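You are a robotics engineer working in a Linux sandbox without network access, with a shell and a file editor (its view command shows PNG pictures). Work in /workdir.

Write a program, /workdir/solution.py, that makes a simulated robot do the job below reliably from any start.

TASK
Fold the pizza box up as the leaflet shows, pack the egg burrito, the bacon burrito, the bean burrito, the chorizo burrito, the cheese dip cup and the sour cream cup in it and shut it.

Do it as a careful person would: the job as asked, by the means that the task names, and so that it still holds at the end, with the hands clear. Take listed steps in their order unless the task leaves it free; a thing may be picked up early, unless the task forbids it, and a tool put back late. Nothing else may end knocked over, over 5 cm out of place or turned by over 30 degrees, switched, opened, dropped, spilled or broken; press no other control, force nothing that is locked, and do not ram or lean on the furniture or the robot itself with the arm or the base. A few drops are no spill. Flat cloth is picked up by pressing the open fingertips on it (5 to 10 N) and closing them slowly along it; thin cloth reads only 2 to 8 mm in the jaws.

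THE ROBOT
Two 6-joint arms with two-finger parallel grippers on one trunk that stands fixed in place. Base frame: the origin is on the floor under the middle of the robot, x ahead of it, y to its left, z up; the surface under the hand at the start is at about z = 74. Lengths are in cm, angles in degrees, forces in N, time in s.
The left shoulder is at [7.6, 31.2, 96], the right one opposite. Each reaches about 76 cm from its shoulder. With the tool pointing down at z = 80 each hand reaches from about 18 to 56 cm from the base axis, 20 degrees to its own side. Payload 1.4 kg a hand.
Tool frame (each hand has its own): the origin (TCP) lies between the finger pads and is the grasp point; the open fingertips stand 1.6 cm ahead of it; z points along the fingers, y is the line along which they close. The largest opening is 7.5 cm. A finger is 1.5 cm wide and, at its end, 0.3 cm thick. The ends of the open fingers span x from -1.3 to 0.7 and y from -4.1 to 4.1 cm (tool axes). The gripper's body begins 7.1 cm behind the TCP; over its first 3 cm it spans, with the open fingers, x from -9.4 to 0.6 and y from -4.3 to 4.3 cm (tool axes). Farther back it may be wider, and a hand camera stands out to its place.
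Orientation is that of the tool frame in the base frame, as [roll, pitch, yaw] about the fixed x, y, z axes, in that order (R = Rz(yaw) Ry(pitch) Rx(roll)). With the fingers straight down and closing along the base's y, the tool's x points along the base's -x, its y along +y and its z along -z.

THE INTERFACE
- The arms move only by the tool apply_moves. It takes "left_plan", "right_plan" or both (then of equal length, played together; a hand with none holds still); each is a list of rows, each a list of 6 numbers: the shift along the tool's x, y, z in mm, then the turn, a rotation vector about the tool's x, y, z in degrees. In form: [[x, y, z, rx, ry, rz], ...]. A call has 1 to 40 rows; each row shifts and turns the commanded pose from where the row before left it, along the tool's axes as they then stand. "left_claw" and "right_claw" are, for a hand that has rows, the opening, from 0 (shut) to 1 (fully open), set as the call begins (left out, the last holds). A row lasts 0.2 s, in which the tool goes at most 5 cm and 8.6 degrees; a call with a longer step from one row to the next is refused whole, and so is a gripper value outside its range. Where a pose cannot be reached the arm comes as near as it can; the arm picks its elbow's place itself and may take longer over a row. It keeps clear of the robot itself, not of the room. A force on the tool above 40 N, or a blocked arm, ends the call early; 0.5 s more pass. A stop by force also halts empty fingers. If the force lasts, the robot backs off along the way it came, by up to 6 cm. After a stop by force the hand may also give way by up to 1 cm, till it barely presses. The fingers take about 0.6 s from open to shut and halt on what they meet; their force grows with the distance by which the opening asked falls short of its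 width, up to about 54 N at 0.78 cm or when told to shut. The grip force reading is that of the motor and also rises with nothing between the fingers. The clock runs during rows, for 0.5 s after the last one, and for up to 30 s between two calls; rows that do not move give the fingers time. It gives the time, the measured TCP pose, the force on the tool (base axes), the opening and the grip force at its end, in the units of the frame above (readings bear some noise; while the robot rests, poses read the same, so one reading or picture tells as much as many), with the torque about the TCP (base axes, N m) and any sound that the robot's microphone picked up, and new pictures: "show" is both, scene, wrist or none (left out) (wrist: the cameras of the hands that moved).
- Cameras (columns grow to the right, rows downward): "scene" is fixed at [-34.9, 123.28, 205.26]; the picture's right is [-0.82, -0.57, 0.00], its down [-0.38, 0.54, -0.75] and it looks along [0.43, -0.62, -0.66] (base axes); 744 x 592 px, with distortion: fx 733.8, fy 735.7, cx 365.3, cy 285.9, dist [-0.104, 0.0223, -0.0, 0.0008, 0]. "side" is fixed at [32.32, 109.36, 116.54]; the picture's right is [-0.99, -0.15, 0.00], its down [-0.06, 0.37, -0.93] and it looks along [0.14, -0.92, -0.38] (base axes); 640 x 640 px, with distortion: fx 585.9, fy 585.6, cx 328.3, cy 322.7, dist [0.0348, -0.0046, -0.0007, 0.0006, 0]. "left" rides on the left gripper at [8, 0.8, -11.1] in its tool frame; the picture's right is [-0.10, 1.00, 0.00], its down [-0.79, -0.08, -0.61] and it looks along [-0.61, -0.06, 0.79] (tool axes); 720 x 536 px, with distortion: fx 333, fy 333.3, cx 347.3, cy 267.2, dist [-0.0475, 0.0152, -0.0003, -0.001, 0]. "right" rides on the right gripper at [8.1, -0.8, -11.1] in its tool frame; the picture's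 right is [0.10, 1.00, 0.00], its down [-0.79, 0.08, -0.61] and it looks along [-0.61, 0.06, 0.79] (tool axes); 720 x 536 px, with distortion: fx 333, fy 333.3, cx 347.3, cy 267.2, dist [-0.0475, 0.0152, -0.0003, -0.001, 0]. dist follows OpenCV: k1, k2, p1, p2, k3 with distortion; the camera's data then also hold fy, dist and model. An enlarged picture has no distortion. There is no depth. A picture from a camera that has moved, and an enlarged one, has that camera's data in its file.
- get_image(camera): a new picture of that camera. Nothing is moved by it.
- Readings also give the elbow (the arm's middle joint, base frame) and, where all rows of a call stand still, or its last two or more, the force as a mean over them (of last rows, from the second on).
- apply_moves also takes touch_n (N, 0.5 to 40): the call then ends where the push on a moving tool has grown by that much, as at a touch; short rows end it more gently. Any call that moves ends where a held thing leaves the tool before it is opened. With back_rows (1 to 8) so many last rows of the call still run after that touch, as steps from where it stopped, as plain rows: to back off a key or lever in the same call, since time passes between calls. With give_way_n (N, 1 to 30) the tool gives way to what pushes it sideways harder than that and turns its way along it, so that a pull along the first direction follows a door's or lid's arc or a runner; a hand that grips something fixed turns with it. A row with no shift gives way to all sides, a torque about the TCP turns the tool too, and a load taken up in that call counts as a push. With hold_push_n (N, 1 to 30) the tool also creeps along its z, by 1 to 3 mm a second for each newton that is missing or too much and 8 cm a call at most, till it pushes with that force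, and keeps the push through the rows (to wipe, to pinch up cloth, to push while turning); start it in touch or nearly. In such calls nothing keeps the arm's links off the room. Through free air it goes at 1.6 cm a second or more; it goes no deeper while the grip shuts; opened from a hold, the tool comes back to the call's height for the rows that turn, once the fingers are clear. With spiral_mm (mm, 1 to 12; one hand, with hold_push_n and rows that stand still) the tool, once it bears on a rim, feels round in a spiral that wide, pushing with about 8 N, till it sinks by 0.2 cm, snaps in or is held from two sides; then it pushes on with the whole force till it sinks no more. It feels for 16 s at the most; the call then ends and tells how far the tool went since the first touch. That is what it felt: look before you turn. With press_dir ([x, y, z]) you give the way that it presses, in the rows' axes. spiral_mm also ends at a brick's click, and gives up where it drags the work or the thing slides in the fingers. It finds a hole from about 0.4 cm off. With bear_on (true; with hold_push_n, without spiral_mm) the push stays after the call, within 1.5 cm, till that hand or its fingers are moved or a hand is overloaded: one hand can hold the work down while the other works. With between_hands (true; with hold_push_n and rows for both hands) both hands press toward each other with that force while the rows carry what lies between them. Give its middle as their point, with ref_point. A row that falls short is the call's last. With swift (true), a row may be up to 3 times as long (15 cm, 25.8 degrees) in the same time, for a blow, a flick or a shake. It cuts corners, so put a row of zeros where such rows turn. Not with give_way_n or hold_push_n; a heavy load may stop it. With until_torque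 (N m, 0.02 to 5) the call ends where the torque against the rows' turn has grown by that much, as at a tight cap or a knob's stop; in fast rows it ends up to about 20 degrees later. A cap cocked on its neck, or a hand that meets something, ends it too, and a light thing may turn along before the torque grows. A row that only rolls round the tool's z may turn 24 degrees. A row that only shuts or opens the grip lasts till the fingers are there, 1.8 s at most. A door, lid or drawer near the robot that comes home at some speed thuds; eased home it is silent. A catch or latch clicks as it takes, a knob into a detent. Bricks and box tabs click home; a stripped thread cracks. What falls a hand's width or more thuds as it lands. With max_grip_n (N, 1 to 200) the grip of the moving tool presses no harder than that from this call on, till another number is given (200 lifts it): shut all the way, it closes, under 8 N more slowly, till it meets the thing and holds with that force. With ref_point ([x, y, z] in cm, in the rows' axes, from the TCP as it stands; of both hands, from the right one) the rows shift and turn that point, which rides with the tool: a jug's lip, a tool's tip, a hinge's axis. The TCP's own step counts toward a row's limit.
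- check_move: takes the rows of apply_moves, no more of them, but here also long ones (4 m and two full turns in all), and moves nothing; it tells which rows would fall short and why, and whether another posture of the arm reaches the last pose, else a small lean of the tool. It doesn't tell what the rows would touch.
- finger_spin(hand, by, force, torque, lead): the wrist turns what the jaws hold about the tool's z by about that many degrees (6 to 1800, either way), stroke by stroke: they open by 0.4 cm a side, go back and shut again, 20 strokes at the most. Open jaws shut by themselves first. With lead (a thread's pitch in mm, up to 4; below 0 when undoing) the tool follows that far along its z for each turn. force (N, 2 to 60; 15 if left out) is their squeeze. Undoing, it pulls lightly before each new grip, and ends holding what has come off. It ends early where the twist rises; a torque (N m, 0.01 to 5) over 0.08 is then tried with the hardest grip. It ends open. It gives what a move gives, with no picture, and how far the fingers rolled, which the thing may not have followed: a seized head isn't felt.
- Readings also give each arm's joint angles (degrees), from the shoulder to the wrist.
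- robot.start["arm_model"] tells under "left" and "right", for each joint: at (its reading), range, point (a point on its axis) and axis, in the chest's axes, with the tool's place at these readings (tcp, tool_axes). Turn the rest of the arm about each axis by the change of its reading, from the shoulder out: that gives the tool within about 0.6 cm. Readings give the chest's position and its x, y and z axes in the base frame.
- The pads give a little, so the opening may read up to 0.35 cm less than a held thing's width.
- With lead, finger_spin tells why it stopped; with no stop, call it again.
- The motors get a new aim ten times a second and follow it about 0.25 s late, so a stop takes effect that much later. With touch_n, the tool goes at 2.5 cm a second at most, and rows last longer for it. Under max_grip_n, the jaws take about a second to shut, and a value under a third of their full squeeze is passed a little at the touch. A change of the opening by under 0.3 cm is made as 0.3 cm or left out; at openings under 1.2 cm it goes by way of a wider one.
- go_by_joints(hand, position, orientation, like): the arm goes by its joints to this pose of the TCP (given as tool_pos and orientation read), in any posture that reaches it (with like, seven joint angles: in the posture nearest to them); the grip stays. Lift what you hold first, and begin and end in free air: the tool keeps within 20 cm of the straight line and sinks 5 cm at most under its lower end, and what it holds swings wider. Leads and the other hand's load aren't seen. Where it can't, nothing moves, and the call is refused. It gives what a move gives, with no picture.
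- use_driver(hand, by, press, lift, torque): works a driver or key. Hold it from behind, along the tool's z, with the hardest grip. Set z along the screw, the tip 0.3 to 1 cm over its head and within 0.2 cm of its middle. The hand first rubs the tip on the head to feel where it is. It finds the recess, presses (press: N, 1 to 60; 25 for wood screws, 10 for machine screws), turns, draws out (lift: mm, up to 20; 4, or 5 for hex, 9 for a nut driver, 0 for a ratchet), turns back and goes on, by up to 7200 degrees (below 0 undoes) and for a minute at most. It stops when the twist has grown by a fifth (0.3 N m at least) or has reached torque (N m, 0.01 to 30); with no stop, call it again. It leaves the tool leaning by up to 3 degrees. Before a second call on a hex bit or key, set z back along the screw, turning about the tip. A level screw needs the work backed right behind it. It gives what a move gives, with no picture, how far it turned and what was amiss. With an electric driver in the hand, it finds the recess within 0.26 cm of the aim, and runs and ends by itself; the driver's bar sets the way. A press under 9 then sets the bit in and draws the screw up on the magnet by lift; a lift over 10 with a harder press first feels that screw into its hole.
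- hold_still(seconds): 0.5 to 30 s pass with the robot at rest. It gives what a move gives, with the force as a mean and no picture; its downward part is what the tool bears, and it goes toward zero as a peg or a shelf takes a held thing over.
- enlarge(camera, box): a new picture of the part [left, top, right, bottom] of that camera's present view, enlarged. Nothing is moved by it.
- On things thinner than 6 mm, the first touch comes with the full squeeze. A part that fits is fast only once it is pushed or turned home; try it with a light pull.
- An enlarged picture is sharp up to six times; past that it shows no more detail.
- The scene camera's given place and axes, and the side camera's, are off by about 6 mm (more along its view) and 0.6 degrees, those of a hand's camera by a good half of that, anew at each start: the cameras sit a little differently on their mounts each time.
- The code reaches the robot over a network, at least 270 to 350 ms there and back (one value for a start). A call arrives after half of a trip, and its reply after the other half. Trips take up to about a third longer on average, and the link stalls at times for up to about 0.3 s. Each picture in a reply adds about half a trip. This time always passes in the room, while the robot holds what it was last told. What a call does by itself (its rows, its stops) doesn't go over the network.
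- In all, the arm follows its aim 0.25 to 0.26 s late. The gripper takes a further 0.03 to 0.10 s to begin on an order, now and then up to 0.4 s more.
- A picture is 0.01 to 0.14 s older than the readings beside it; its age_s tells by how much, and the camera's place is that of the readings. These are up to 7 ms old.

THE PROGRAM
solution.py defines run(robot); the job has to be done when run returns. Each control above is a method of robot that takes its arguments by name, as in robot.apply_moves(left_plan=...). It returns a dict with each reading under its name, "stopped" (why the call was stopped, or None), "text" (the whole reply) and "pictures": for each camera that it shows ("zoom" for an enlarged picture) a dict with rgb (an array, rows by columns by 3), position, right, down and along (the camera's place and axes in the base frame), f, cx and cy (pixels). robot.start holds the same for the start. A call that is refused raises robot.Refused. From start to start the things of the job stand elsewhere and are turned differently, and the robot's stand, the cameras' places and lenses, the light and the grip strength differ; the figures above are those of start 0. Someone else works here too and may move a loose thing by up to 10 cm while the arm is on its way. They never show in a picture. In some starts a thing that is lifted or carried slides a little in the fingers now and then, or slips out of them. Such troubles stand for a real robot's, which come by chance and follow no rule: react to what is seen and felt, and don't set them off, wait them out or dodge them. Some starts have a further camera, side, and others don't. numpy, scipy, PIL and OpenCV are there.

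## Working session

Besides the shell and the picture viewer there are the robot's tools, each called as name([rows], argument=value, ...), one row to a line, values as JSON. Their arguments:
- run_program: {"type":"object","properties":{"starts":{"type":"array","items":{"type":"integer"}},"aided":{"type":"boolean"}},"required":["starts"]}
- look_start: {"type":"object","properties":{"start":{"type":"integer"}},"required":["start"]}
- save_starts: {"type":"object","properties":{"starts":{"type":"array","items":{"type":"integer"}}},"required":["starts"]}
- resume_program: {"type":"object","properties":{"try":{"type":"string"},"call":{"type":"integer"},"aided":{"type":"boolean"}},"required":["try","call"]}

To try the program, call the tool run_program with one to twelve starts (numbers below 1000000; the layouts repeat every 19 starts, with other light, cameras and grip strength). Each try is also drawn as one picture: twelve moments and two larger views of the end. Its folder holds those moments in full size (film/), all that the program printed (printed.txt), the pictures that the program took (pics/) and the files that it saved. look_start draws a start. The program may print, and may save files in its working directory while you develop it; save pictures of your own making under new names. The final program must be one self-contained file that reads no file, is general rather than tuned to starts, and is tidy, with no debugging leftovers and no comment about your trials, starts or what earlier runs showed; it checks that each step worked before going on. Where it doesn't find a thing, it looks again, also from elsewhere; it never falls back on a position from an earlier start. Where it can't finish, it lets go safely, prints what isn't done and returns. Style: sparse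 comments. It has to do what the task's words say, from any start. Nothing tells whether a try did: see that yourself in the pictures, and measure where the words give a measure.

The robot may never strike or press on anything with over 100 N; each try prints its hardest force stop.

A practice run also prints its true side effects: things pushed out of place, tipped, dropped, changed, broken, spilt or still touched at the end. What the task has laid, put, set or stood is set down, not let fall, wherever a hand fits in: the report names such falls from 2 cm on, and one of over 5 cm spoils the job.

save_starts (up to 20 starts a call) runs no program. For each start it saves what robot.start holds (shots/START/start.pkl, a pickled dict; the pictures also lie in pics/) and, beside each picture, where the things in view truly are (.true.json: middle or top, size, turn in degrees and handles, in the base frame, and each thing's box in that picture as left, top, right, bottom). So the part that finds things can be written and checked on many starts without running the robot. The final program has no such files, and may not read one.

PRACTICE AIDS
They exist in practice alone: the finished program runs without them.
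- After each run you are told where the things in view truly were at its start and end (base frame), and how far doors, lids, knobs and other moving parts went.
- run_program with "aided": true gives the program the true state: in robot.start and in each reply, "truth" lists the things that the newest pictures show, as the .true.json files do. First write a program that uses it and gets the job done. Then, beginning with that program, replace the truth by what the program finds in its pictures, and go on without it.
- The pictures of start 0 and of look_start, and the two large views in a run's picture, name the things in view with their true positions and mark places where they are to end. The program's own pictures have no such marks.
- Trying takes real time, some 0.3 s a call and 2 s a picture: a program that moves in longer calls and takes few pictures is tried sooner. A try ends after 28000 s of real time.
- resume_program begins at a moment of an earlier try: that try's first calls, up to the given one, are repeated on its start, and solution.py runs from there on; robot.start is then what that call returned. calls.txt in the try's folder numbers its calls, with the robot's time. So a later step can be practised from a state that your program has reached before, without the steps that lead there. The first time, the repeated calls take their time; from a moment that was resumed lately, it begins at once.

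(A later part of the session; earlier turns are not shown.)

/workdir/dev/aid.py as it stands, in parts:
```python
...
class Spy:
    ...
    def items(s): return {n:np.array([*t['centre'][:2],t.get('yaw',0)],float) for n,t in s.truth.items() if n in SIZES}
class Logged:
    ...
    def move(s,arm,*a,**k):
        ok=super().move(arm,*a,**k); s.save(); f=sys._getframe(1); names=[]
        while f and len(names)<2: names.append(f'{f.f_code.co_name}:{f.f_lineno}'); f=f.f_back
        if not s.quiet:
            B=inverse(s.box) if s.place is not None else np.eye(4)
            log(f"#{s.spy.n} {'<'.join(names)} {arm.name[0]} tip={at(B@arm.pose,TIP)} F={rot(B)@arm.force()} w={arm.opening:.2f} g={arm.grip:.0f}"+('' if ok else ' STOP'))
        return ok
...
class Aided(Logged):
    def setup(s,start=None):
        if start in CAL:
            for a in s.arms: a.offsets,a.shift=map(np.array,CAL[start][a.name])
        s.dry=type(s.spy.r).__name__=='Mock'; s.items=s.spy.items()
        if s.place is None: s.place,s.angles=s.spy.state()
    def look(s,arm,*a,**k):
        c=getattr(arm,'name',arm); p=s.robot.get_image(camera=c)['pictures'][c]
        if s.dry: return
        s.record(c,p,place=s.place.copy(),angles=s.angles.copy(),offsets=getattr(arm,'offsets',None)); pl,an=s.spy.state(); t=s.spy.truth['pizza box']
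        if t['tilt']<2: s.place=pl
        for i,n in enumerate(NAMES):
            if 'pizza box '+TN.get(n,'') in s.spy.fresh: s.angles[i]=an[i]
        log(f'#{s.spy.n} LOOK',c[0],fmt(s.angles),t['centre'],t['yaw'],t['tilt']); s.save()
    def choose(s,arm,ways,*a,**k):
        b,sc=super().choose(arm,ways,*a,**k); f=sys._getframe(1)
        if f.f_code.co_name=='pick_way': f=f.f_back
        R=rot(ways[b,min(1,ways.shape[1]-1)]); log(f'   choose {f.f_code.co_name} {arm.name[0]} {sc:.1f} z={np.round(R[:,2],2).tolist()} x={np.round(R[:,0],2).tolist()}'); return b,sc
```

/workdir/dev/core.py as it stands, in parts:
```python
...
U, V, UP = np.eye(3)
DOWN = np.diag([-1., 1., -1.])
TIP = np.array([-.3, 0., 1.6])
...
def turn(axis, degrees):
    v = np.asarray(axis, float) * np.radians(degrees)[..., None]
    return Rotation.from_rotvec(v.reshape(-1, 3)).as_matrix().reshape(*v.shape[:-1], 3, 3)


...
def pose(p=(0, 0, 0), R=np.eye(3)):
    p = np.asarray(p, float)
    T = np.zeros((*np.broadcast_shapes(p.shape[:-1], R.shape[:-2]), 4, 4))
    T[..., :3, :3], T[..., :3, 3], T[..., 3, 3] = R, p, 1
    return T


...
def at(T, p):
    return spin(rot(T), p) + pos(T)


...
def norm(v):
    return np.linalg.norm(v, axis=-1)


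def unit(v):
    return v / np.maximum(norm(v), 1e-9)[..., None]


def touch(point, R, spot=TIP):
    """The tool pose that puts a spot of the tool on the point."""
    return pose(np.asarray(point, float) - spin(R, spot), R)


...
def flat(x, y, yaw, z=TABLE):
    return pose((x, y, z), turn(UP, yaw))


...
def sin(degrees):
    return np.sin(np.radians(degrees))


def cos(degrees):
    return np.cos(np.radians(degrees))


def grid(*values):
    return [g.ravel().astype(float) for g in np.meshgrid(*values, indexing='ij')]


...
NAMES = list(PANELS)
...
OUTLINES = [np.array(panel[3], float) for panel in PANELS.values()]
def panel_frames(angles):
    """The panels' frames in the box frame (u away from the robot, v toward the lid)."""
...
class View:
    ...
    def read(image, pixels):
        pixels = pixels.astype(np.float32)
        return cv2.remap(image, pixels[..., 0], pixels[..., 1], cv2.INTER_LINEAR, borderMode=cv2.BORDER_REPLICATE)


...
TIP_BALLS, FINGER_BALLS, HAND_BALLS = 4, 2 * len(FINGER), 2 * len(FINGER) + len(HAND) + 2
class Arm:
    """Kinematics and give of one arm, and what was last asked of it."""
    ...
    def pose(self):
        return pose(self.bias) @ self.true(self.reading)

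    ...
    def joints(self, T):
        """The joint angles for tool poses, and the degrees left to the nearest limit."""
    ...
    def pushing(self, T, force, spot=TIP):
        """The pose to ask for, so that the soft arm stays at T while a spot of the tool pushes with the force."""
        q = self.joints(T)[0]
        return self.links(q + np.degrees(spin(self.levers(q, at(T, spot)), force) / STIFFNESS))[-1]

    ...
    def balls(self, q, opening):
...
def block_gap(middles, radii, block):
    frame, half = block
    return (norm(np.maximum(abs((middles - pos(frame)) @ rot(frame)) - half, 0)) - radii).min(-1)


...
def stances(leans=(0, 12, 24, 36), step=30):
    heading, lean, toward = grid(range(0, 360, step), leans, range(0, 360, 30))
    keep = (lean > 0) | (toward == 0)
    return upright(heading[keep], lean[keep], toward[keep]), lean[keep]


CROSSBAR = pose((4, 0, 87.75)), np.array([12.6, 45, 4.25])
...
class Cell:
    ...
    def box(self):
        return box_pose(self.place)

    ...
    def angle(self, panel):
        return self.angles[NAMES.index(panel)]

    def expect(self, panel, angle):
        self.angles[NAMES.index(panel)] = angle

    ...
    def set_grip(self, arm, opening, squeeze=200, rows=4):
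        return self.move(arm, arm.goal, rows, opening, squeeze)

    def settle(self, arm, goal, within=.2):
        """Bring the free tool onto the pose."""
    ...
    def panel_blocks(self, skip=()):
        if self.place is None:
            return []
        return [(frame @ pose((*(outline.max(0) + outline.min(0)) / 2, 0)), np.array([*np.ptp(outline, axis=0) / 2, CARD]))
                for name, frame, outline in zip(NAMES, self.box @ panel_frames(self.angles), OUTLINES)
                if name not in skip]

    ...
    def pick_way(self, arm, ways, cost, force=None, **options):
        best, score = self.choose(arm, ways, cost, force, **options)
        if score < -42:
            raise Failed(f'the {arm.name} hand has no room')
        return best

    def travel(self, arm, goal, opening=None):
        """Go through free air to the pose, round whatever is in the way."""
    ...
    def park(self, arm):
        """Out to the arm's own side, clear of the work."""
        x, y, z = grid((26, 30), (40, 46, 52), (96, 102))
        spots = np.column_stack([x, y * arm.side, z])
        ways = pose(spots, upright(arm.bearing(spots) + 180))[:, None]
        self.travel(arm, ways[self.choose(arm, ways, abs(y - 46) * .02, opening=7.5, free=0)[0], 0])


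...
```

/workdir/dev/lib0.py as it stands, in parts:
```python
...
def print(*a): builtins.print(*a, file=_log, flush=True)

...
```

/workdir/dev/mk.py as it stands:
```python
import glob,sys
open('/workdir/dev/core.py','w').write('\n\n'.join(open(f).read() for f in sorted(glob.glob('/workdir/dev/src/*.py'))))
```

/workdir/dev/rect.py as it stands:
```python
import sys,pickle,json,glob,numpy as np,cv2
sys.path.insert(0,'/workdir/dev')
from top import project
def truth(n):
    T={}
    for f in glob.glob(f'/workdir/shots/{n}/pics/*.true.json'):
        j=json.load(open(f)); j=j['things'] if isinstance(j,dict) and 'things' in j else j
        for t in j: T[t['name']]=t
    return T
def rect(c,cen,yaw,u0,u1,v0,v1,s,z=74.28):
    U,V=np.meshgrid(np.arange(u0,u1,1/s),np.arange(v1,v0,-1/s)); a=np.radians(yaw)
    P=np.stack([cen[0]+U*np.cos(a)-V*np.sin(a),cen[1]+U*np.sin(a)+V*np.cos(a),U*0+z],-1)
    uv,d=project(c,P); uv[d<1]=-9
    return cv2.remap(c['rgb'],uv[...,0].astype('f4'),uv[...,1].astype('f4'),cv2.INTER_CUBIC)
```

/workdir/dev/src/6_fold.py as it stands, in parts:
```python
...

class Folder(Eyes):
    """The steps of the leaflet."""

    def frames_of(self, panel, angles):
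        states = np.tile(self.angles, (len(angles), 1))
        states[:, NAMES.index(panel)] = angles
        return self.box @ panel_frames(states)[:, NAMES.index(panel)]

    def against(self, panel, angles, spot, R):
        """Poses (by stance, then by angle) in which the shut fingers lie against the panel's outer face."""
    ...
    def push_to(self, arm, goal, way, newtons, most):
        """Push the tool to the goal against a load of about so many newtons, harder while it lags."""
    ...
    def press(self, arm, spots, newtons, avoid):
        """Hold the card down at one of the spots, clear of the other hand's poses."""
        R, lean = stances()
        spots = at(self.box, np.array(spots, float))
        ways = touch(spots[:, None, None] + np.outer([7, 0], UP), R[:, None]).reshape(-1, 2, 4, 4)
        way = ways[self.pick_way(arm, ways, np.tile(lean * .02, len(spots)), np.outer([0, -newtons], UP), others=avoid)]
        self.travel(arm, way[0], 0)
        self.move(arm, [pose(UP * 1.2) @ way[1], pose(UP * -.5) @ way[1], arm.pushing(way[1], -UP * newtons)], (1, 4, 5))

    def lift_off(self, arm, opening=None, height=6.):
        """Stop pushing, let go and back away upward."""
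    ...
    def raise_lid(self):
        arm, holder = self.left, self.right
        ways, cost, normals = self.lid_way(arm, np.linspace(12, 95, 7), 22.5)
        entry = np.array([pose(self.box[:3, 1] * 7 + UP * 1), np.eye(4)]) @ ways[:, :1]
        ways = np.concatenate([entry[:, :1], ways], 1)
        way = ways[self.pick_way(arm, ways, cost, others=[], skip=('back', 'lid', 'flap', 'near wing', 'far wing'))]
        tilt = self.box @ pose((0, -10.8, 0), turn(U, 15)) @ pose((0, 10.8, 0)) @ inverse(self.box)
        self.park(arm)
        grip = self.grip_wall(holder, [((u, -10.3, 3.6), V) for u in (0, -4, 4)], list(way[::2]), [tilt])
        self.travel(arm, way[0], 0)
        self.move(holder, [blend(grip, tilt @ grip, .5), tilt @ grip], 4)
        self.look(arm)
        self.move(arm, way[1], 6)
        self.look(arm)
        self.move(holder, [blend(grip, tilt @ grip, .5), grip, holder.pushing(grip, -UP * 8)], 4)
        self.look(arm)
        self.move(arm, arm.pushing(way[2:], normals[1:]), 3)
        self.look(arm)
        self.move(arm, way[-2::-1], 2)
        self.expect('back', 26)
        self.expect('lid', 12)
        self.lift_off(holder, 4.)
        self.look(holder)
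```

View /tmp/a.png

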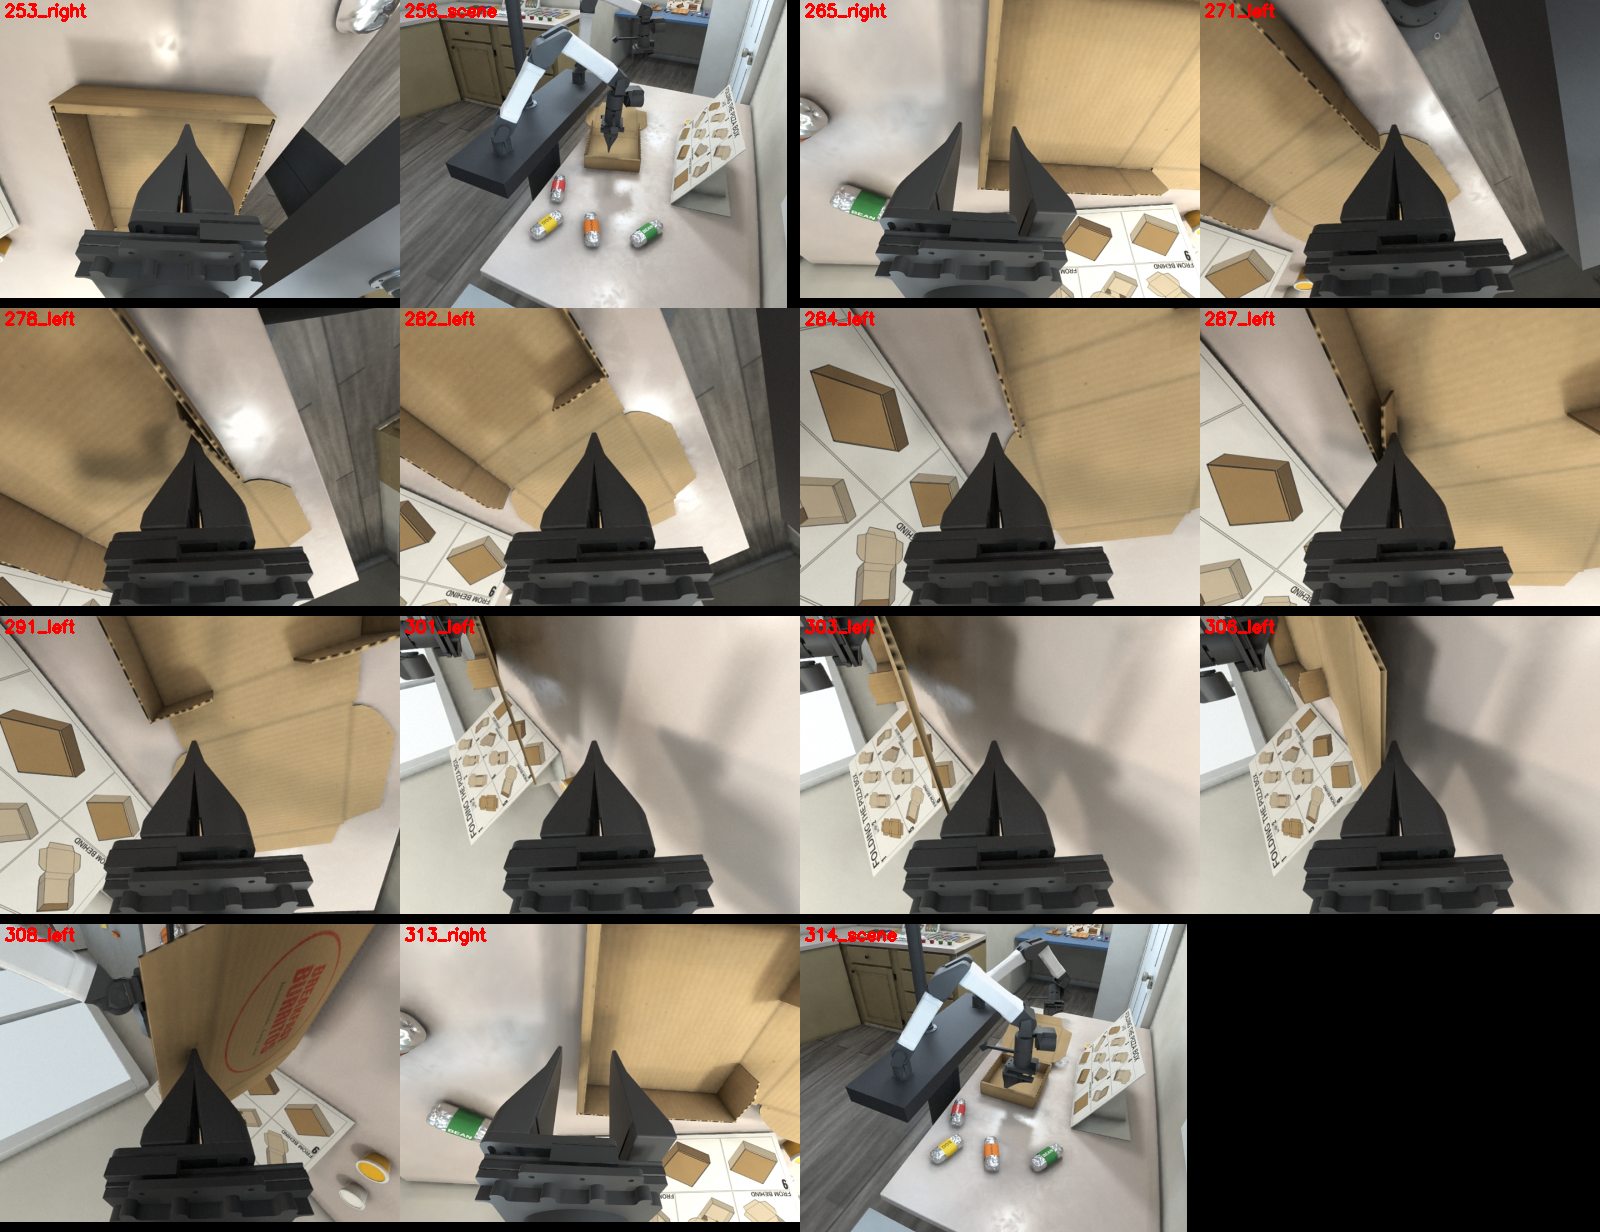

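```bash
cd /workdir; python3 - <<'E'
p='/workdir/dev/src/6_fold.py'; s=open(p).read()
s=s.replace("""        self.expect('back', 26)
        self.expect('lid', 12)
        self.lift_off(holder, 4.)
        self.look(holder)
""","""        self.expect('back', 26)
        self.expect('lid', 2)
        self.look(arm)

    def pinch_way(self, arm, panel, spots, slants, top, others=None):
        \"\"\"The way of a hand that takes the panel by its faces and turns it: in, round, back and out.\"\"\"
        which, slant, sign = grid(range(len(spots)), slants, (1, -1))
        ahead = np.column_stack([sin(slant), -cos(slant), 0 * slant])
        across = np.outer(sign, UP)
        grips = pose(np.array([(*spot, 0) for spot in spots])[which.astype(int)], np.stack([np.cross(across, ahead), across, ahead], -1))
        angles = np.linspace(self.angle(panel), top, 9)
        ways = self.frames_of(panel, [angles[0], *angles, at_rest(top), at_rest(top)]) @ grips[:, None]
        ways[:, [0, -1]] = ways[:, [0, -1]] @ pose(UP * -5)
        best, score = self.choose(arm, ways, abs(slant - slants[0]) * .02 + which * .1, others=others, opening=2., skip=[panel])
        return score, ways[best]

    def pinch_fold(self, arm, panel, spots, slants, top):
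        _, way = self.pinch_way(arm, panel, spots, slants, top)
        self.travel(arm, way[0], 4.5)
        self.look(arm)
        self.move(arm, way[1], 4)
        self.move(arm, way[1], 5, 0, 40)
        self.look(arm)
        self.move(arm, way[2:-2], 2)
        self.look(arm)
        self.move(arm, [*way[-4:-6:-1], way[-2]])
        self.set_grip(arm, 2.5)
        self.move(arm, way[-1], 3)
        self.expect(panel, at_rest(top))
        self.look(arm)

    def wing_sweep(self, arm, wing, others=None):
        angles = np.array([25, *np.linspace(50, 168, 9)])
        R, lean = stances((0, 10, 20, 30, 40), 15)
        side = np.sign(OUTLINES[NAMES.index(wing)][0, 0])
        facing = R[:, :, 0] @ self.box[:3, 0] * side
        ways, normals = self.against(wing, angles, (13.5 * side, 3.7), R)
        ways = np.concatenate([pose(UP * 4.5) @ ways[:, :1], ways], 1)
        forces = np.vstack([np.zeros((2, 3)), normals[1:] * np.linspace(1, 9, 9)[:, None]])
        best, score = self.choose(arm, ways, lean * .03 + 1 - facing, forces, others=others, skip=[wing])
        return score, ways[best], forces

    def flatten_wings(self):
        arm, holder = self.left, self.right
        standing = self.angles.copy()
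        shares = np.linspace(1, 0, 5)[:, None]
        states = standing * np.where(np.isin(NAMES, ('back', 'lid')), shares, 1)
        frames = self.box @ panel_frames(states)[:, NAMES.index('lid')]
        self.angles = states[-1]
        avoid = [T for wing in ('near wing', 'far wing') for T in self.wing_sweep(arm, wing, [])[1][::3]]
        R, lean = stances((0, 12, 24, 36, 45))
        u, s = grid((0, -2, 2), (9, 6))
        spots = at(frames, np.column_stack([u, s, u * 0 + .2])[:, None])
        spots = np.concatenate([spots[:, :1] + UP * 4, spots], 1)
        ways = touch(spots[:, None], R[:, None]).reshape(-1, 6, 4, 4)
        forces = np.outer([0, 0, 0, 0, 0, -22], UP)
        way = ways[self.pick_way(holder, ways, (lean * .02 + (9 - s[:, None]) * .2).ravel(), forces, others=avoid, skip=['lid'])]
        self.angles = standing
        self.park(arm)
        self.lift_off(holder, 4.)
        self.travel(holder, way[0], 0)
        self.move(holder, [*way[1:], holder.pushing(way[-1], forces[-1])], 3)
        self.angles = states[-1].copy()
        for wing in ('near wing', 'far wing'):
            _, sweep, forces = self.wing_sweep(arm, wing)
            self.travel(arm, sweep[0], 0)
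            self.look(arm)
            self.settle(arm, sweep[1])
            loaded = arm.pushing(sweep, forces)
            self.move(arm, loaded[2:7], 2)
            self.look(arm)
            self.move(arm, loaded[7:], 2)
            self.push_to(arm, sweep[-1], unit(forces[-1]), norm(forces[-1]), 16)
            self.look(arm)
            self.move(arm, [*arm.pushing(sweep, forces * .4)[-2:5:-1], sweep[4], sweep[3]])
            self.lift_off(arm)
            self.expect(wing, 92)
            self.look(arm)
        self.park(arm)
        self.move(holder, way[::-1], 2)
        self.expect('back', 26)
        self.look(holder)
""")
s=s.replace("""class Folder(Eyes):""","""def at_rest(angle):
    \"\"\"Where a crease springs back to from this angle.\"\"\"
    return .62 * angle - 10


class Folder(Eyes):""")
s=s.replace("np.outer([0, -newtons], UP), others=avoid)]","np.outer([0, -newtons], UP), others=avoid, free=2)]")
open(p,'w').write(s)
E
python3 dev/mk.py; cat > solution.py <<'E'
import sys; sys.path.insert(0,'/workdir/dev')
from aid import *
class J(Aided,Folder): pass
def run(robot):
    s=J(robot); s.setup(10)
    if s.dry:
        s.leaflet=(flat(61.2,-0.7,7)@pose(R=turn(V,-60))@pose((15.5,0,0)),np.array([15.5,21.3,.3]))
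        for n in ('far side','near side','far front ear','near front ear','front','top','inner','far back ear','near back ear'): s.expect(n,90)
        s.raise_lid()
    s.expect('back', 26); s.expect('lid', 2)
    s.pinch_fold(s.left,'near wing',[(16.8,3.)],(-90,-75,-60,-45,-30),100)
    s.pinch_fold(s.left,'far wing',[(-16.8,3.)],(90,75,60,45,30),100)
    s.pinch_fold(s.left,'flap',[(0,3.),(-4,3),(4,3)],(0,-20,20,-40,40),105)
    s.flatten_wings(); s.look('scene')
E
python3 dev/dry.py 10 39 -6 0 | tail -3; grep choose /tmp/dry/log.txt; sed -n 255,268p runs/062_start10/calls.txt | cut -c1-150
```

```text
   choose raise_lid l 1.6 z=[0.21, -0.79, -0.57] x=[-0.97, -0.26, 0.0]
   choose park l 2.5 z=[0.0, 0.0, -1.0] x=[-0.78, -0.62, 0.0]
   choose grip_wall r 2.5 z=[0.0, 0.0, -1.0] x=[-1.0, 0.0, 0.0]
   choose pinch_way l -63.0 z=[-0.0, -0.88, -0.47] x=[-1.0, 0.0, 0.0]
   choose pinch_way l -124.0 z=[0.0, -0.88, -0.47] x=[-1.0, -0.0, -0.0]
255 463.0 s get_image
256 466.5 s apply_moves
257 466.8 s get_image
258 471.7 s apply_moves
259 472.0 s get_image
260 477.2 s apply_moves
261 478.7 s apply_moves
262 480.5 s apply_moves
263 481.8 s apply_moves
264 482.1 s get_image
265 482.7 s get_imageTraceback (most recent call last):
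  File "/workdir/dev/dry.py", line 30, in <module>
    m=Mock(); t=time.time(); runpy.run_path('/workdir/solution.py')['run'](m); print('dry ok',m.k,'calls',round(m.rows*.2),'s sim',round(time.time()-t),'s cpu')
                             ~~~~~~~~~~~~~~~~~~~~~~~~~~~~~~~~~~~~~~~~~~~~~^^^
  File "/workdir/solution.py", line 12, in run
    s.pinch_fold(s.left,'far wing',[(-16.8,3.)],(90,75,60,45,30),100)
    ~~~~~~~~~~~~^^^^^^^^^^^^^^^^^^^^^^^^^^^^^^^^^^^^^^^^^^^^^^^^^^^^^
  File "/workdir/dev/core.py", line 834, in pinch_fold
    self.travel(arm, way[0], 4.5)
    ~~~~~~~~~~~^^^^^^^^^^^^^^^^^^
  File "/workdir/dev/core.py", line 644, in travel
    raise Failed(f'no free way for the {arm.name} hand')
core.Failed: no free way for the left hand
```

```bash
cd /workdir; cat > dev/lab.py <<'E'
"""offline planning helper"""
import sys; sys.path.insert(0,'/workdir/dev')
from core import *
np.set_printoptions(suppress=True,precision=1,linewidth=200)
class Off(Folder):
    def __init__(s,place,up=(),**angles):
        s.left,s.right=s.arms=Arm('left'),Arm('right'); s.items={}; s.leaflet=None; s.angles=np.zeros(len(NAMES)); s.random=np.random.default_rng(0)
        s.place=np.array([place[0],place[1],74,0,0,place[2]],float)
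        for a in s.arms: a.aim=a.reading=pose((27,46*a.side,100),DOWN)
        for n in up: s.expect(n,90)
        for n,a in angles.items(): s.expect(n.replace('_',' '),a)
    def why(s,arm,way,opening=0,skip=()):
        q,slack=arm.joints(way); m,r=arm.balls(q,opening)
        print('q',q[[0,len(q)//2,-1]].round().tolist()); print('slack',slack); print('bar',block_gap(m[...,:HAND_BALLS,:],r[:HAND_BALLS],CROSSBAR)); print('table',(m[...,4:,2]-r[4:]).min(-1)-74)
        for n,b in zip([n for n in NAMES if n not in skip],s.panel_blocks(skip)):
            g=block_gap(m[...,FINGER_BALLS:,:],r[FINGER_BALLS:],b)
            if g.min()<1: print(n,g)
TRAY=('far side','near side','far front ear','near front ear','front','top','inner','far back ear','near back ear')
def leaf(x,y,a): return (flat(x,y,a)@pose(R=turn(V,-60))@pose((15.5,0,0)),np.array([15.5,21.3,.3]))
E
cat > /tmp/t.py <<'E'
from lab import *
s=Off((39,-6,0),TRAY,back=26,lid=2)
for p,sp,sl in (('near wing',[(16.8,3.)],(-90,-75,-60,-45,-30)),('far wing',[(-16.8,3.)],(90,75,60,45,30))):
    sc,way=s.pinch_way(s.left,p,sp,sl,100,[]); print(p,sc); s.why(s.left,way,2,[p])
for slope in (28,45):
  for x in (34,39,44):
    for y in (-20,-13,-6):
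      o=[]
      for yaw in (-10,0,10,20,30):
        s=Off((x,y,yaw),TRAY,back=slope-2,lid=2)
        o.append([round(s.pinch_way(s.left,p,sp,sl,100,[])[0]) for p,sp,sl in (('near wing',[(16.8,3.)],(-90,-75,-60,-45,-30)),('far wing',[(-16.8,3.)],(90,75,60,45,30)),('flap',[(0,3.),(-4,3),(4,3)],(0,-20,20,-40,40)))])
      print(slope,x,y,o)
E
PYTHONPATH=dev python3 /tmp/t.py
```

```text
Traceback (most recent call last):
  File "/tmp/t.py", line 1, in <module>
    from lab import *
  File "/workdir/dev/lab.py", line 3, in <module>
    from core import *
  File "/workdir/dev/core.py", line 6, in <module>
    import cv2
ModuleNotFoundError: No module named 'cv2'
```

```bash
cd /workdir; echo $PYTHONPATH; cat > dev/py <<'E'
#!/bin/bash
PYTHONPATH=$PYTHONPATH:/workdir/dev python3 "$@"
E
chmod +x dev/py; dev/py /tmp/t.py
```

```text
near wing -62.999999999999986
q [[-29.0, 32.0, 119.0, 72.0, 39.0, -49.0], [-22.0, 33.0, 128.0, 55.0, 35.0, 22.0], [-30.0, 33.0, 119.0, 71.0, 40.0, 1.0]]
slack [16.4 32.1 32.2 32.4 32.7 32.9 33.1 33.2 33.3 33.4 32.9 17.4]
bar [-2.2 -2.2 -2.1 -0.3  2.1  4.6  7.   7.5  7.8  7.1  4.9  6.9]
table [11.1  8.8  9.1  8.3  7.8  7.5  7.4  7.5  7.8  7.6  7.4  9.8]
flap [ 4.3 -0.  -0.3 -1.2 -1.1 -1.1 -1.3 -1.1 -0.6 -0.5 -1.1  3.8]
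far wing -110.68437072962239
q [[-15.0, 84.0, 14.0, 108.0, 32.0, -30.0], [-7.0, 55.0, 62.0, 77.0, 29.0, -78.0], [-13.0, 66.0, 38.0, 99.0, 31.0, -78.0]]
slack [-20.   -4.9  -2.    0.8   4.3   8.2  11.3  14.1  14.9   1.7   8.7 -10.6]
bar [21.5 23.2 23.5 24.1 25.  26.  27.2 28.4 27.5 26.  26.2 26.2]
table [11.   8.8  9.6 10.4  9.5  8.7  8.2  7.9  7.9  8.1  8.6 11. ]
28 34 -20 [[-40, -76, 2], [-69, 1, 2], [-81, 2, -60], [-81, 2, -54], [-81, 2, -51]]
28 34 -13 [[-40, -109, 2], [-68, 1, 2], [-81, 1, 0], [-81, 2, -49], [-81, 1, -49]]
28 34 -6 [[-40, -132, 2], [-68, -50, 2], [-81, 1, 0], [-87, 2, -49], [-81, 0, -49]]
28 39 -20 [[-31, -150, 2], [-63, 1, 2], [-81, 2, 0], [-81, 2, -64], [-81, 2, -56]]
28 39 -13 [[-31, -169, 2], [-63, -37, 2], [-68, 1, 0], [-88, 2, -52], [-81, 2, -49]]
28 39 -6 [[-31, -145, 2], [-63, -111, 2], [-68, 1, 2], [-87, 1, -47], [-88, 2, -49]]
28 44 -20 [[1, -224, 2], [-40, -77, 2], [-85, 1, 2], [-81, 2, -53], [-81, 2, -71]]
28 44 -13 [[1, -189, 2], [-40, -107, 2], [-68, 1, 2], [-81, 2, -50], [-81, 2, -58]]
28 44 -6 [[1, -160, 2], [-40, -146, 2], [-68, 1, 2], [-68, 1, 0], [-88, 2, -52]]
45 34 -20 [[-33, -82, 2], [-57, 1, -33], [-54, 2, -68], [-54, 2, -111], [-54, 2, -139]]
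45 34 -13 [[-31, -80, 2], [-40, 1, 2], [-54, 2, -42], [-54, 2, -68], [-54, 2, -98]]
45 34 -6 [[-31, -110, 2], [-31, 1, 2], [-53, 1, 0], [-54, 2, -47], [-54, 2, -64]]
45 39 -20 [[-31, -152, 2], [-59, -33, 0], [-51, 1, -63], [-54, 2, -111], [-54, 2, -150]]
45 39 -13 [[-31, -151, 2], [-31, -38, 2], [-57, 1, 0], [-54, 2, -62], [-54, 2, -100]]
45 39 -6 [[-31, -160, 2], [-31, -86, 2], [-31, 1, 2], [-54, 2, -33], [-54, 2, -61]]
45 44 -20 [[1, -223, 2], [-41, -103, 1], [-46, 1, -65], [-51, 2, -115], [-54, 2, -162]]
45 44 -13 [[1, -213, 2], [-31, -108, 2], [-55, 1, 1], [-51, 2, -56], [-54, 2, -103]]
45 44 -6 [[1, -212, 2], [-31, -125, 2], [-31, 1, 2], [-57, 1, 0], [-54, 2, -59]]
```

```bash
cd /workdir; python3 - <<'E'
p='/workdir/dev/src/6_fold.py'; s=open(p).read()
s=s.replace("""        which, slant, sign = grid(range(len(spots)), slants, (1, -1))
        ahead = np.column_stack([sin(slant), -cos(slant), 0 * slant])
        across = np.outer(sign, UP)
        grips = pose(np.array([(*spot, 0) for spot in spots])[which.astype(int)], np.stack([np.cross(across, ahead), across, ahead], -1))
""","""        which, slant, sign, cant = grid(range(len(spots)), slants, (90, -90), (0, -12, 12))
        R = turn(UP, slant) @ turn(U, 90 + cant) @ turn(UP, sign + 90)
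        grips = touch(np.array([(*spot, 0) for spot in spots])[which.astype(int)], R, TIP * .6)
""")
s=s.replace("""abs(slant - slants[0]) * .02 + which * .1, others=others, opening=2., skip=[panel])""","""abs(slant - slants[0]) * .02 + abs(cant) * .05 + which * .1,
                                  others=others, opening=1., skip=[panel], free=6)""")
open(p,'w').write(s)
E
python3 dev/mk.py
cat > /tmp/t.py <<'E'
from lab import *
J=(('near wing',[(17.2,3.)],(-90,-75,-60,-45,-30,-15)),('far wing',[(-17.2,3.)],(90,75,60,45,30,15)),('flap',[(0,2.5),(-4,2.5),(4,2.5)],(0,-20,20,-40,40)))
s=Off((39,-6,0),TRAY,back=26,lid=2)
for p,sp,sl in J:
    sc,way=s.pinch_way(s.left,p,sp,sl,100,[]); print(p,sc); s.why(s.left,way,2,[p])
for slope in (18,28,40):
  for x in (33,36,39,42):
    for y in (-20,-13,-6):
      o=[]
      for yaw in (-20,-10,0,10,20,30):
        s=Off((x,y,yaw),TRAY,back=slope-2,lid=2)
        o.append([round(s.pinch_way(s.left,p,sp,sl,100,[])[0]) for p,sp,sl in J])
      print(slope,x,y,o)
E
dev/py /tmp/t.py
```

```text
near wing -63.85374817854531
q [[-26.0, 19.0, 122.0, 67.0, 47.0, -38.0], [-20.0, 34.0, 118.0, 67.0, 45.0, 20.0], [-26.0, 32.0, 111.0, 78.0, 49.0, 5.0]]
slack [21.1 36.5 33.3 30.  26.8 23.6 20.7 18.1 15.9 14.1 23.2 10.1]
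bar [ 0.9 -2.2  0.2  2.6  5.1  7.5  9.1  9.5  9.9  9.2  7.9  9.7]
table [13.6 10.3 10.8 10.6  9.9  9.3  9.   8.8  8.5  7.8  9.3 12.1]
flap [ 5.4  0.5  0.6  0.6 -0.4 -0.7 -0.4 -0.7 -0.4 -0.2 -0.6  4.2]
far wing -93.7910310245645
q [[-14.0, 79.0, 14.0, 103.0, 42.0, -21.0], [-8.0, 40.0, 85.0, 48.0, 33.0, -61.0], [-13.0, 44.0, 72.0, 67.0, 35.0, -61.0]]
slack [-15.2   0.4   5.9  12.4  19.6  27.3  31.2  28.8  26.1  18.4  28.5  20.8]
bar [22.5 23.  22.8 22.8 23.2 23.8 24.8 25.9 25.5 24.1 24.  23.1]
table [13.4 10.3 11.1 11.8 11.9 10.7  9.7  9.   8.4  8.1 10.6 13.4]
flap 2.1
q [[-34.0, 34.0, 102.0, 67.0, 28.0, -35.0], [5.0, 6.0, 118.0, 36.0, 92.0, 4.0], [-4.0, 0.0, 114.0, 46.0, 79.0, -0.0]]
slack [21.1 24.5 35.7 48.  52.7 52.8 51.9 50.  46.9 42.1 52.7 41.8]
bar [4.8 6.5 6.5 6.9 7.4 7.8 8.  8.  7.6 7.1 7.9 9.7]
table [14.3 12.  13.4 14.7 15.8 16.7 17.2 16.6 15.7 14.6 16.8 21.4]
18 33 -20 [[-1, -141, 2], [-44, -66, 2], [-68, 2, 2], [-88, 2, -36], [-88, 2, -42], [-81, -48, -69]]
18 33 -13 [[-35, -141, 2], [-44, -98, 2], [-68, 1, 2], [-81, 2, -36], [-88, 2, -59], [-81, -40, -69]]
18 33 -6 [[-35, -153, 2], [-45, -122, 2], [-68, -66, 1], [-81, 1, -43], [-87, 1, -61], [-81, -49, -69]]
18 36 -20 [[1, -177, 2], [-44, -110, 2], [-68, 2, 2], [-80, 2, 1], [-82, 2, -44], [-87, 1, -69]]
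18 36 -13 [[1, -146, 2], [-44, -132, 2], [-68, 1, 2], [-69, 2, 1], [-88, 2, -48], [-87, 1, -69]]
18 36 -6 [[-1, -167, 2], [-52, -140, 2], [-68, -85, 1], [-69, 1, 1], [-87, 2, -50], [-83, -36, -69]]
18 39 -20 [[1, -182, 2], [-36, -155, 2], [-65, 1, 2], [-69, 2, 2], [-82, 2, -37], [-88, 2, -66]]
18 39 -13 [[1, -189, 2], [-40, -151, 2], [-65, -43, 2], [-68, 2, 2], [-88, 2, 0], [-88, 1, -63]]
18 39 -6 [[1, -210, 2], [-40, -137, 2], [-65, -101, 2], [-68, 1, 2], [-87, 1, -36], [-87, 0, -62]]
18 42 -20 [[2, -221, 2], [-31, -190, 2], [-44, -51, 2], [-69, 2, 2], [-82, 2, -37], [-82, 2, -55]]
18 42 -13 [[2, -233, 2], [-31, -150, 2], [-44, -85, 2], [-68, 2, 2], [-78, 2, -32], [-87, 2, -46]]
18 42 -6 [[2, -253, 1], [-31, -137, 2], [-44, -126, 2], [-68, 1, 2], [-78, 2, -36], [-87, 2, -67]]
28 33 -20 [[-36, -182, 2], [-47, -58, 2], [-65, 2, 1], [-71, 2, -46], [-71, 2, -54], [-71, 2, -54]]
28 33 -13 [[-38, -143, 2], [-47, -86, 2], [-65, 2, 2], [-66, 2, -37], [-71, 2, -47], [-71, -1, -47]]
28 33 -6 [[-40, -142, 2], [-47, -112, 2], [-65, 1, 1], [-66, 1, 0], [-79, 2, -36], [-79, -32, -47]]
28 36 -20 [[1, -188, 2], [-44, -102, 2], [-65, 2, 2], [-71, 2, 0], [-71, 2, -52], [-71, 2, -58]]
28 36 -13 [[1, -151, 2], [-44, -113, 2], [-65, 2, 2], [-65, 2, 1], [-71, 2, -49], [-71, 2, -47]]
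28 36 -6 [[1, -143, 2], [-44, -134, 2], [-65, -39, 2], [-65, 2, 1], [-77, 2, -36], [-79, -1, -47]]
28 39 -20 [[1, -185, 2], [-36, -145, 2], [-64, 2, 2], [-71, 2, 0], [-71, 2, -54], [-71, 2, -59]]
28 39 -13 [[1, -179, 2], [-36, -152, 2], [-64, -31, 2], [-65, 2, 1], [-79, 2, -46], [-71, 2, -47]]
28 39 -6 [[1, -175, 2], [-40, -151, 2], [-64, -94, 2], [-65, 2, 1], [-69, 2, -39], [-79, 2, -47]]
28 42 -20 [[2, -214, 2], [-1, -189, 2], [-44, -51, 2], [-69, 2, 1], [-71, 2, -46], [-71, 2, -64]]
28 42 -13 [[2, -204, 2], [-1, -180, 2], [-44, -74, 2], [-65, 2, 2], [-71, 2, -45], [-71, 2, -53]]
28 42 -6 [[2, -218, 2], [-1, -147, 2], [-44, -104, 2], [-65, 2, 2], [-65, 2, 0], [-71, 2, -49]]
40 33 -20 [[-36, -185, 2], [-42, -63, 2], [-44, 2, 0], [-54, 2, -40], [-56, 2, -62], [-56, 2, -60]]
40 33 -13 [[-36, -166, 2], [-42, -81, 2], [-42, 2, 1], [-54, 2, -36], [-56, 2, -43], [-56, 2, -55]]
40 33 -6 [[-39, -155, 2], [-42, -102, 2], [-42, 1, 2], [-54, 2, 1], [-56, 2, -36], [-56, 1, -48]]
40 36 -20 [[1, -209, 2], [-40, -106, 2], [-44, 2, 2], [-52, 2, -45], [-56, 2, -62], [-56, 2, -69]]
40 36 -13 [[1, -194, 2], [-40, -111, 2], [-42, 2, 2], [-44, 2, 0], [-56, 2, -44], [-56, 2, -58]]
40 36 -6 [[1, -155, 2], [-40, -119, 2], [-42, 0, 2], [-44, 2, 1], [-54, 2, -36], [-56, 2, -38]]
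40 39 -20 [[1, -231, 2], [-36, -149, 2], [-44, 1, 2], [-45, 2, -36], [-56, 2, -62], [-56, 2, -67]]
40 39 -13 [[1, -192, 2], [-36, -153, 2], [-42, -36, 2], [-44, 2, 0], [-56, 2, -42], [-56, 2, -62]]
40 39 -6 [[1, -175, 2], [-36, -160, 2], [-42, -88, 2], [-42, 2, 1], [-54, 2, -36], [-56, 2, -36]]
40 42 -20 [[1, -227, 2], [0, -193, 2], [-44, -63, 2], [-45, 2, -1], [-52, 2, -54], [-56, 2, -65]]
40 42 -13 [[2, -207, 2], [0, -195, 2], [-41, -78, 2], [-44, 2, 2], [-52, 2, -37], [-56, 2, -62]]
40 42 -6 [[2, -189, 2], [0, -186, 2], [-41, -100, 2], [-42, 2, 2], [-44, 2, -1], [-56, 2, -36]]
```

```bash
cd /workdir; python3 - <<'E'
p='/workdir/dev/src/6_fold.py'; s=open(p).read()
s=s.replace("def pinch_way(self, arm, panel, spots, slants, top, others=None):","def pinch_way(self, arm, panel, spots, slants, first, top, others=None):")
s=s.replace("np.linspace(self.angle(panel), top, 9)","np.linspace(first, top, 7)")
s=s.replace("""    def pinch_fold(self, arm, panel, spots, slants, top):
        _, way = self.pinch_way(arm, panel, spots, slants, top)
        self.travel(arm, way[0], 4.5)""","""    def pinch_fold(self, arm, panel, spots, slants, first, top):
        _, way = self.pinch_way(arm, panel, spots, slants, first, top)
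        self.travel(arm, way[0], 4.5 + first / 25)""")
open(p,'w').write(s)
E
python3 dev/mk.py
cat > /tmp/t.py <<'E'
from lab import *
J=(('near wing',[(17.2,3.)],(-90,-75,-60,-45,-30,-15),45),('far wing',[(-17.2,3.)],(90,75,60,45,30,15),45),('flap',[(0,2.5),(-4,2.5),(4,2.5)],(0,-20,20,-40,40),0))
s=Off((39,-6,0),TRAY,back=26,lid=2)
for p,sp,sl,f in J:
    sc,way=s.pinch_way(s.left,p,sp,sl,f,100,[]); print(p,sc); s.why(s.left,way,2,[p])
for slope in (28,):
  for x in (33,36,39,42):
    for y in (-20,-13,-6):
      o=[]
      for yaw in (-20,-10,0,10,20,30):
        s=Off((x,y,yaw),TRAY,back=slope-2,lid=2)
        o.append([round(s.pinch_way(s.left,p,sp,sl,f,100,[])[0]) for p,sp,sl,f in J])
      print(slope,x,y,o)
E
dev/py /tmp/t.py
```

```text
near wing 0.5936842340607956
q [[-33.0, -9.0, 145.0, 47.0, 46.0, 22.0], [-16.0, 3.0, 137.0, 45.0, 58.0, 67.0], [-31.0, -9.0, 142.0, 49.0, 49.0, 30.0]]
slack [30.4 23.2 26.3 29.8 33.6 37.7 38.4 33.5 25.6 32.7]
bar [3.  3.5 4.2 5.1 6.2 7.3 7.9 8.2 4.  4.1]
table [16.2 12.6 13.  13.3 13.7 14.  14.3 13.9 12.9 16.7]
far wing 0.7703667289754697
q [[-13.0, 47.0, 67.0, 70.0, 36.0, -55.0], [-9.0, 34.0, 95.0, 42.0, 29.0, -79.0], [-13.0, 44.0, 72.0, 67.0, 35.0, -61.0]]
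slack [17.5 24.2 29.8 31.1 29.3 27.4 25.4 18.4 28.5 20.8]
bar [22.8 23.5 24.1 24.8 25.7 25.9 25.2 24.1 24.  23.1]
table [14.1 11.2 10.4  9.7  9.1  8.6  8.3  8.1 10.6 13.4]
flap 2.1
q [[-34.0, 34.0, 102.0, 67.0, 28.0, -35.0], [8.0, 7.0, 117.0, 37.0, 97.0, 6.0], [-4.0, 0.0, 114.0, 46.0, 79.0, -0.0]]
slack [21.1 24.5 39.7 52.4 52.8 51.4 48.1 42.1 52.7 41.8]
bar [4.8 6.5 6.6 7.2 7.8 8.  7.8 7.1 7.9 9.7]
table [14.3 12.  13.9 15.5 16.7 17.  16.1 14.6 16.8 21.4]
28 33 -20 [[2, -88, 2], [1, 1, 2], [-45, 2, 1], [-57, 2, -46], [-57, 2, -54], [-57, 2, -54]]
28 33 -13 [[2, -45, 2], [1, 1, 2], [-44, 2, 2], [-57, 2, -37], [-57, 2, -47], [-57, 2, -47]]
28 33 -6 [[2, -94, 2], [1, -34, 2], [-44, 1, 1], [-57, 2, 0], [-57, 2, -36], [-57, 1, -47]]
28 36 -20 [[2, -87, 2], [1, 1, 2], [0, 2, 2], [-57, 2, 0], [-57, 2, -52], [-57, 2, -58]]
28 36 -13 [[2, -82, 2], [1, 0, 2], [-1, 2, 2], [-50, 2, 1], [-57, 2, -49], [-57, 2, -47]]
28 36 -6 [[2, -112, 2], [1, -45, 2], [-1, 1, 2], [-50, 2, 1], [-57, 2, -36], [-57, 2, -47]]
28 39 -20 [[2, -96, 2], [2, -48, 2], [1, 2, 2], [-42, 2, 0], [-57, 2, -54], [-57, 2, -59]]
28 39 -13 [[2, -109, 2], [2, -62, 2], [1, 1, 2], [-43, 2, 1], [-57, 2, -46], [-57, 2, -47]]
28 39 -6 [[2, -133, 2], [2, -45, 2], [1, 1, 2], [-43, 2, 1], [-57, 2, -39], [-57, 2, -47]]
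28 42 -20 [[2, -140, 2], [2, -87, 2], [2, 1, 2], [1, 2, 1], [-55, 2, -46], [-57, 2, -64]]
28 42 -13 [[2, -153, 2], [2, -80, 2], [1, 1, 2], [0, 2, 2], [-55, 2, -45], [-57, 2, -53]]
28 42 -6 [[2, -175, 2], [2, -89, 2], [1, 1, 2], [-1, 2, 2], [-55, 2, 0], [-57, 2, -49]]
```

```bash
cd /workdir; sed -i "s/(-90,-75,-60,-45,-30),100/(-90,-75,-60,-45,-30),45,105/; s/(90,75,60,45,30),100/(90,75,60,45,30),45,105/; s/(0,-20,20,-40,40),105/(0,-20,20,-40,40),0,105/; s/16.8/17.2/; s/\[(0,3.),(-4,3),(4,3)\]/[(0,2.5),(-4,2.5),(4,2.5)]/" solution.py; python3 dev/dry.py 10 39 -6 0 | tail -3; grep choose /tmp/dry/log.txt
```

```text
   choose raise_lid l 1.6 z=[0.21, -0.79, -0.57] x=[-0.97, -0.26, 0.0]
   choose park l 2.5 z=[0.0, 0.0, -1.0] x=[-0.78, -0.62, 0.0]
   choose grip_wall r 2.5 z=[0.0, 0.0, -1.0] x=[-1.0, 0.0, 0.0]
   choose pinch_way l 0.4 z=[0.35, -0.6, -0.72] x=[-0.61, -0.73, 0.31]
   choose pinch_way l 0.3 z=[0.15, -0.79, -0.59] x=[-0.71, 0.33, -0.62]
   choose pinch_way l 2.1 z=[0.34, -0.83, -0.44] x=[-0.94, -0.3, -0.16]
   choose wing_sweep l -0.4 z=[0.0, -0.0, -1.0] x=[0.0, 1.0, 0.0]
   choose wing_sweep l 0.1 z=[0.15, 0.09, -0.98] x=[-0.85, -0.49, -0.17]
   choose flatten_wings r -31.7 z=[0.0, 0.71, -0.71] x=[-1.0, 0.0, 0.0]
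   choose park l 2.5 z=[0.0, 0.0, -1.0] x=[-0.78, -0.62, 0.0]
   choose wing_sweep l -0.4 z=[0.0, -0.0, -1.0] x=[0.0, 1.0, 0.0]Traceback (most recent call last):
  File "/workdir/dev/dry.py", line 30, in <module>
    m=Mock(); t=time.time(); runpy.run_path('/workdir/solution.py')['run'](m); print('dry ok',m.k,'calls',round(m.rows*.2),'s sim',round(time.time()-t),'s cpu')
                             ~~~~~~~~~~~~~~~~~~~~~~~~~~~~~~~~~~~~~~~~~~~~~^^^
  File "/workdir/solution.py", line 14, in run
    s.flatten_wings(); s.look('scene')
    ~~~~~~~~~~~~~~~^^
  File "/workdir/dev/core.py", line 881, in flatten_wings
    self.travel(arm, sweep[0], 0)
    ~~~~~~~~~~~^^^^^^^^^^^^^^^^^^
  File "/workdir/dev/core.py", line 644, in travel
    raise Failed(f'no free way for the {arm.name} hand')
core.Failed: no free way for the left hand
```

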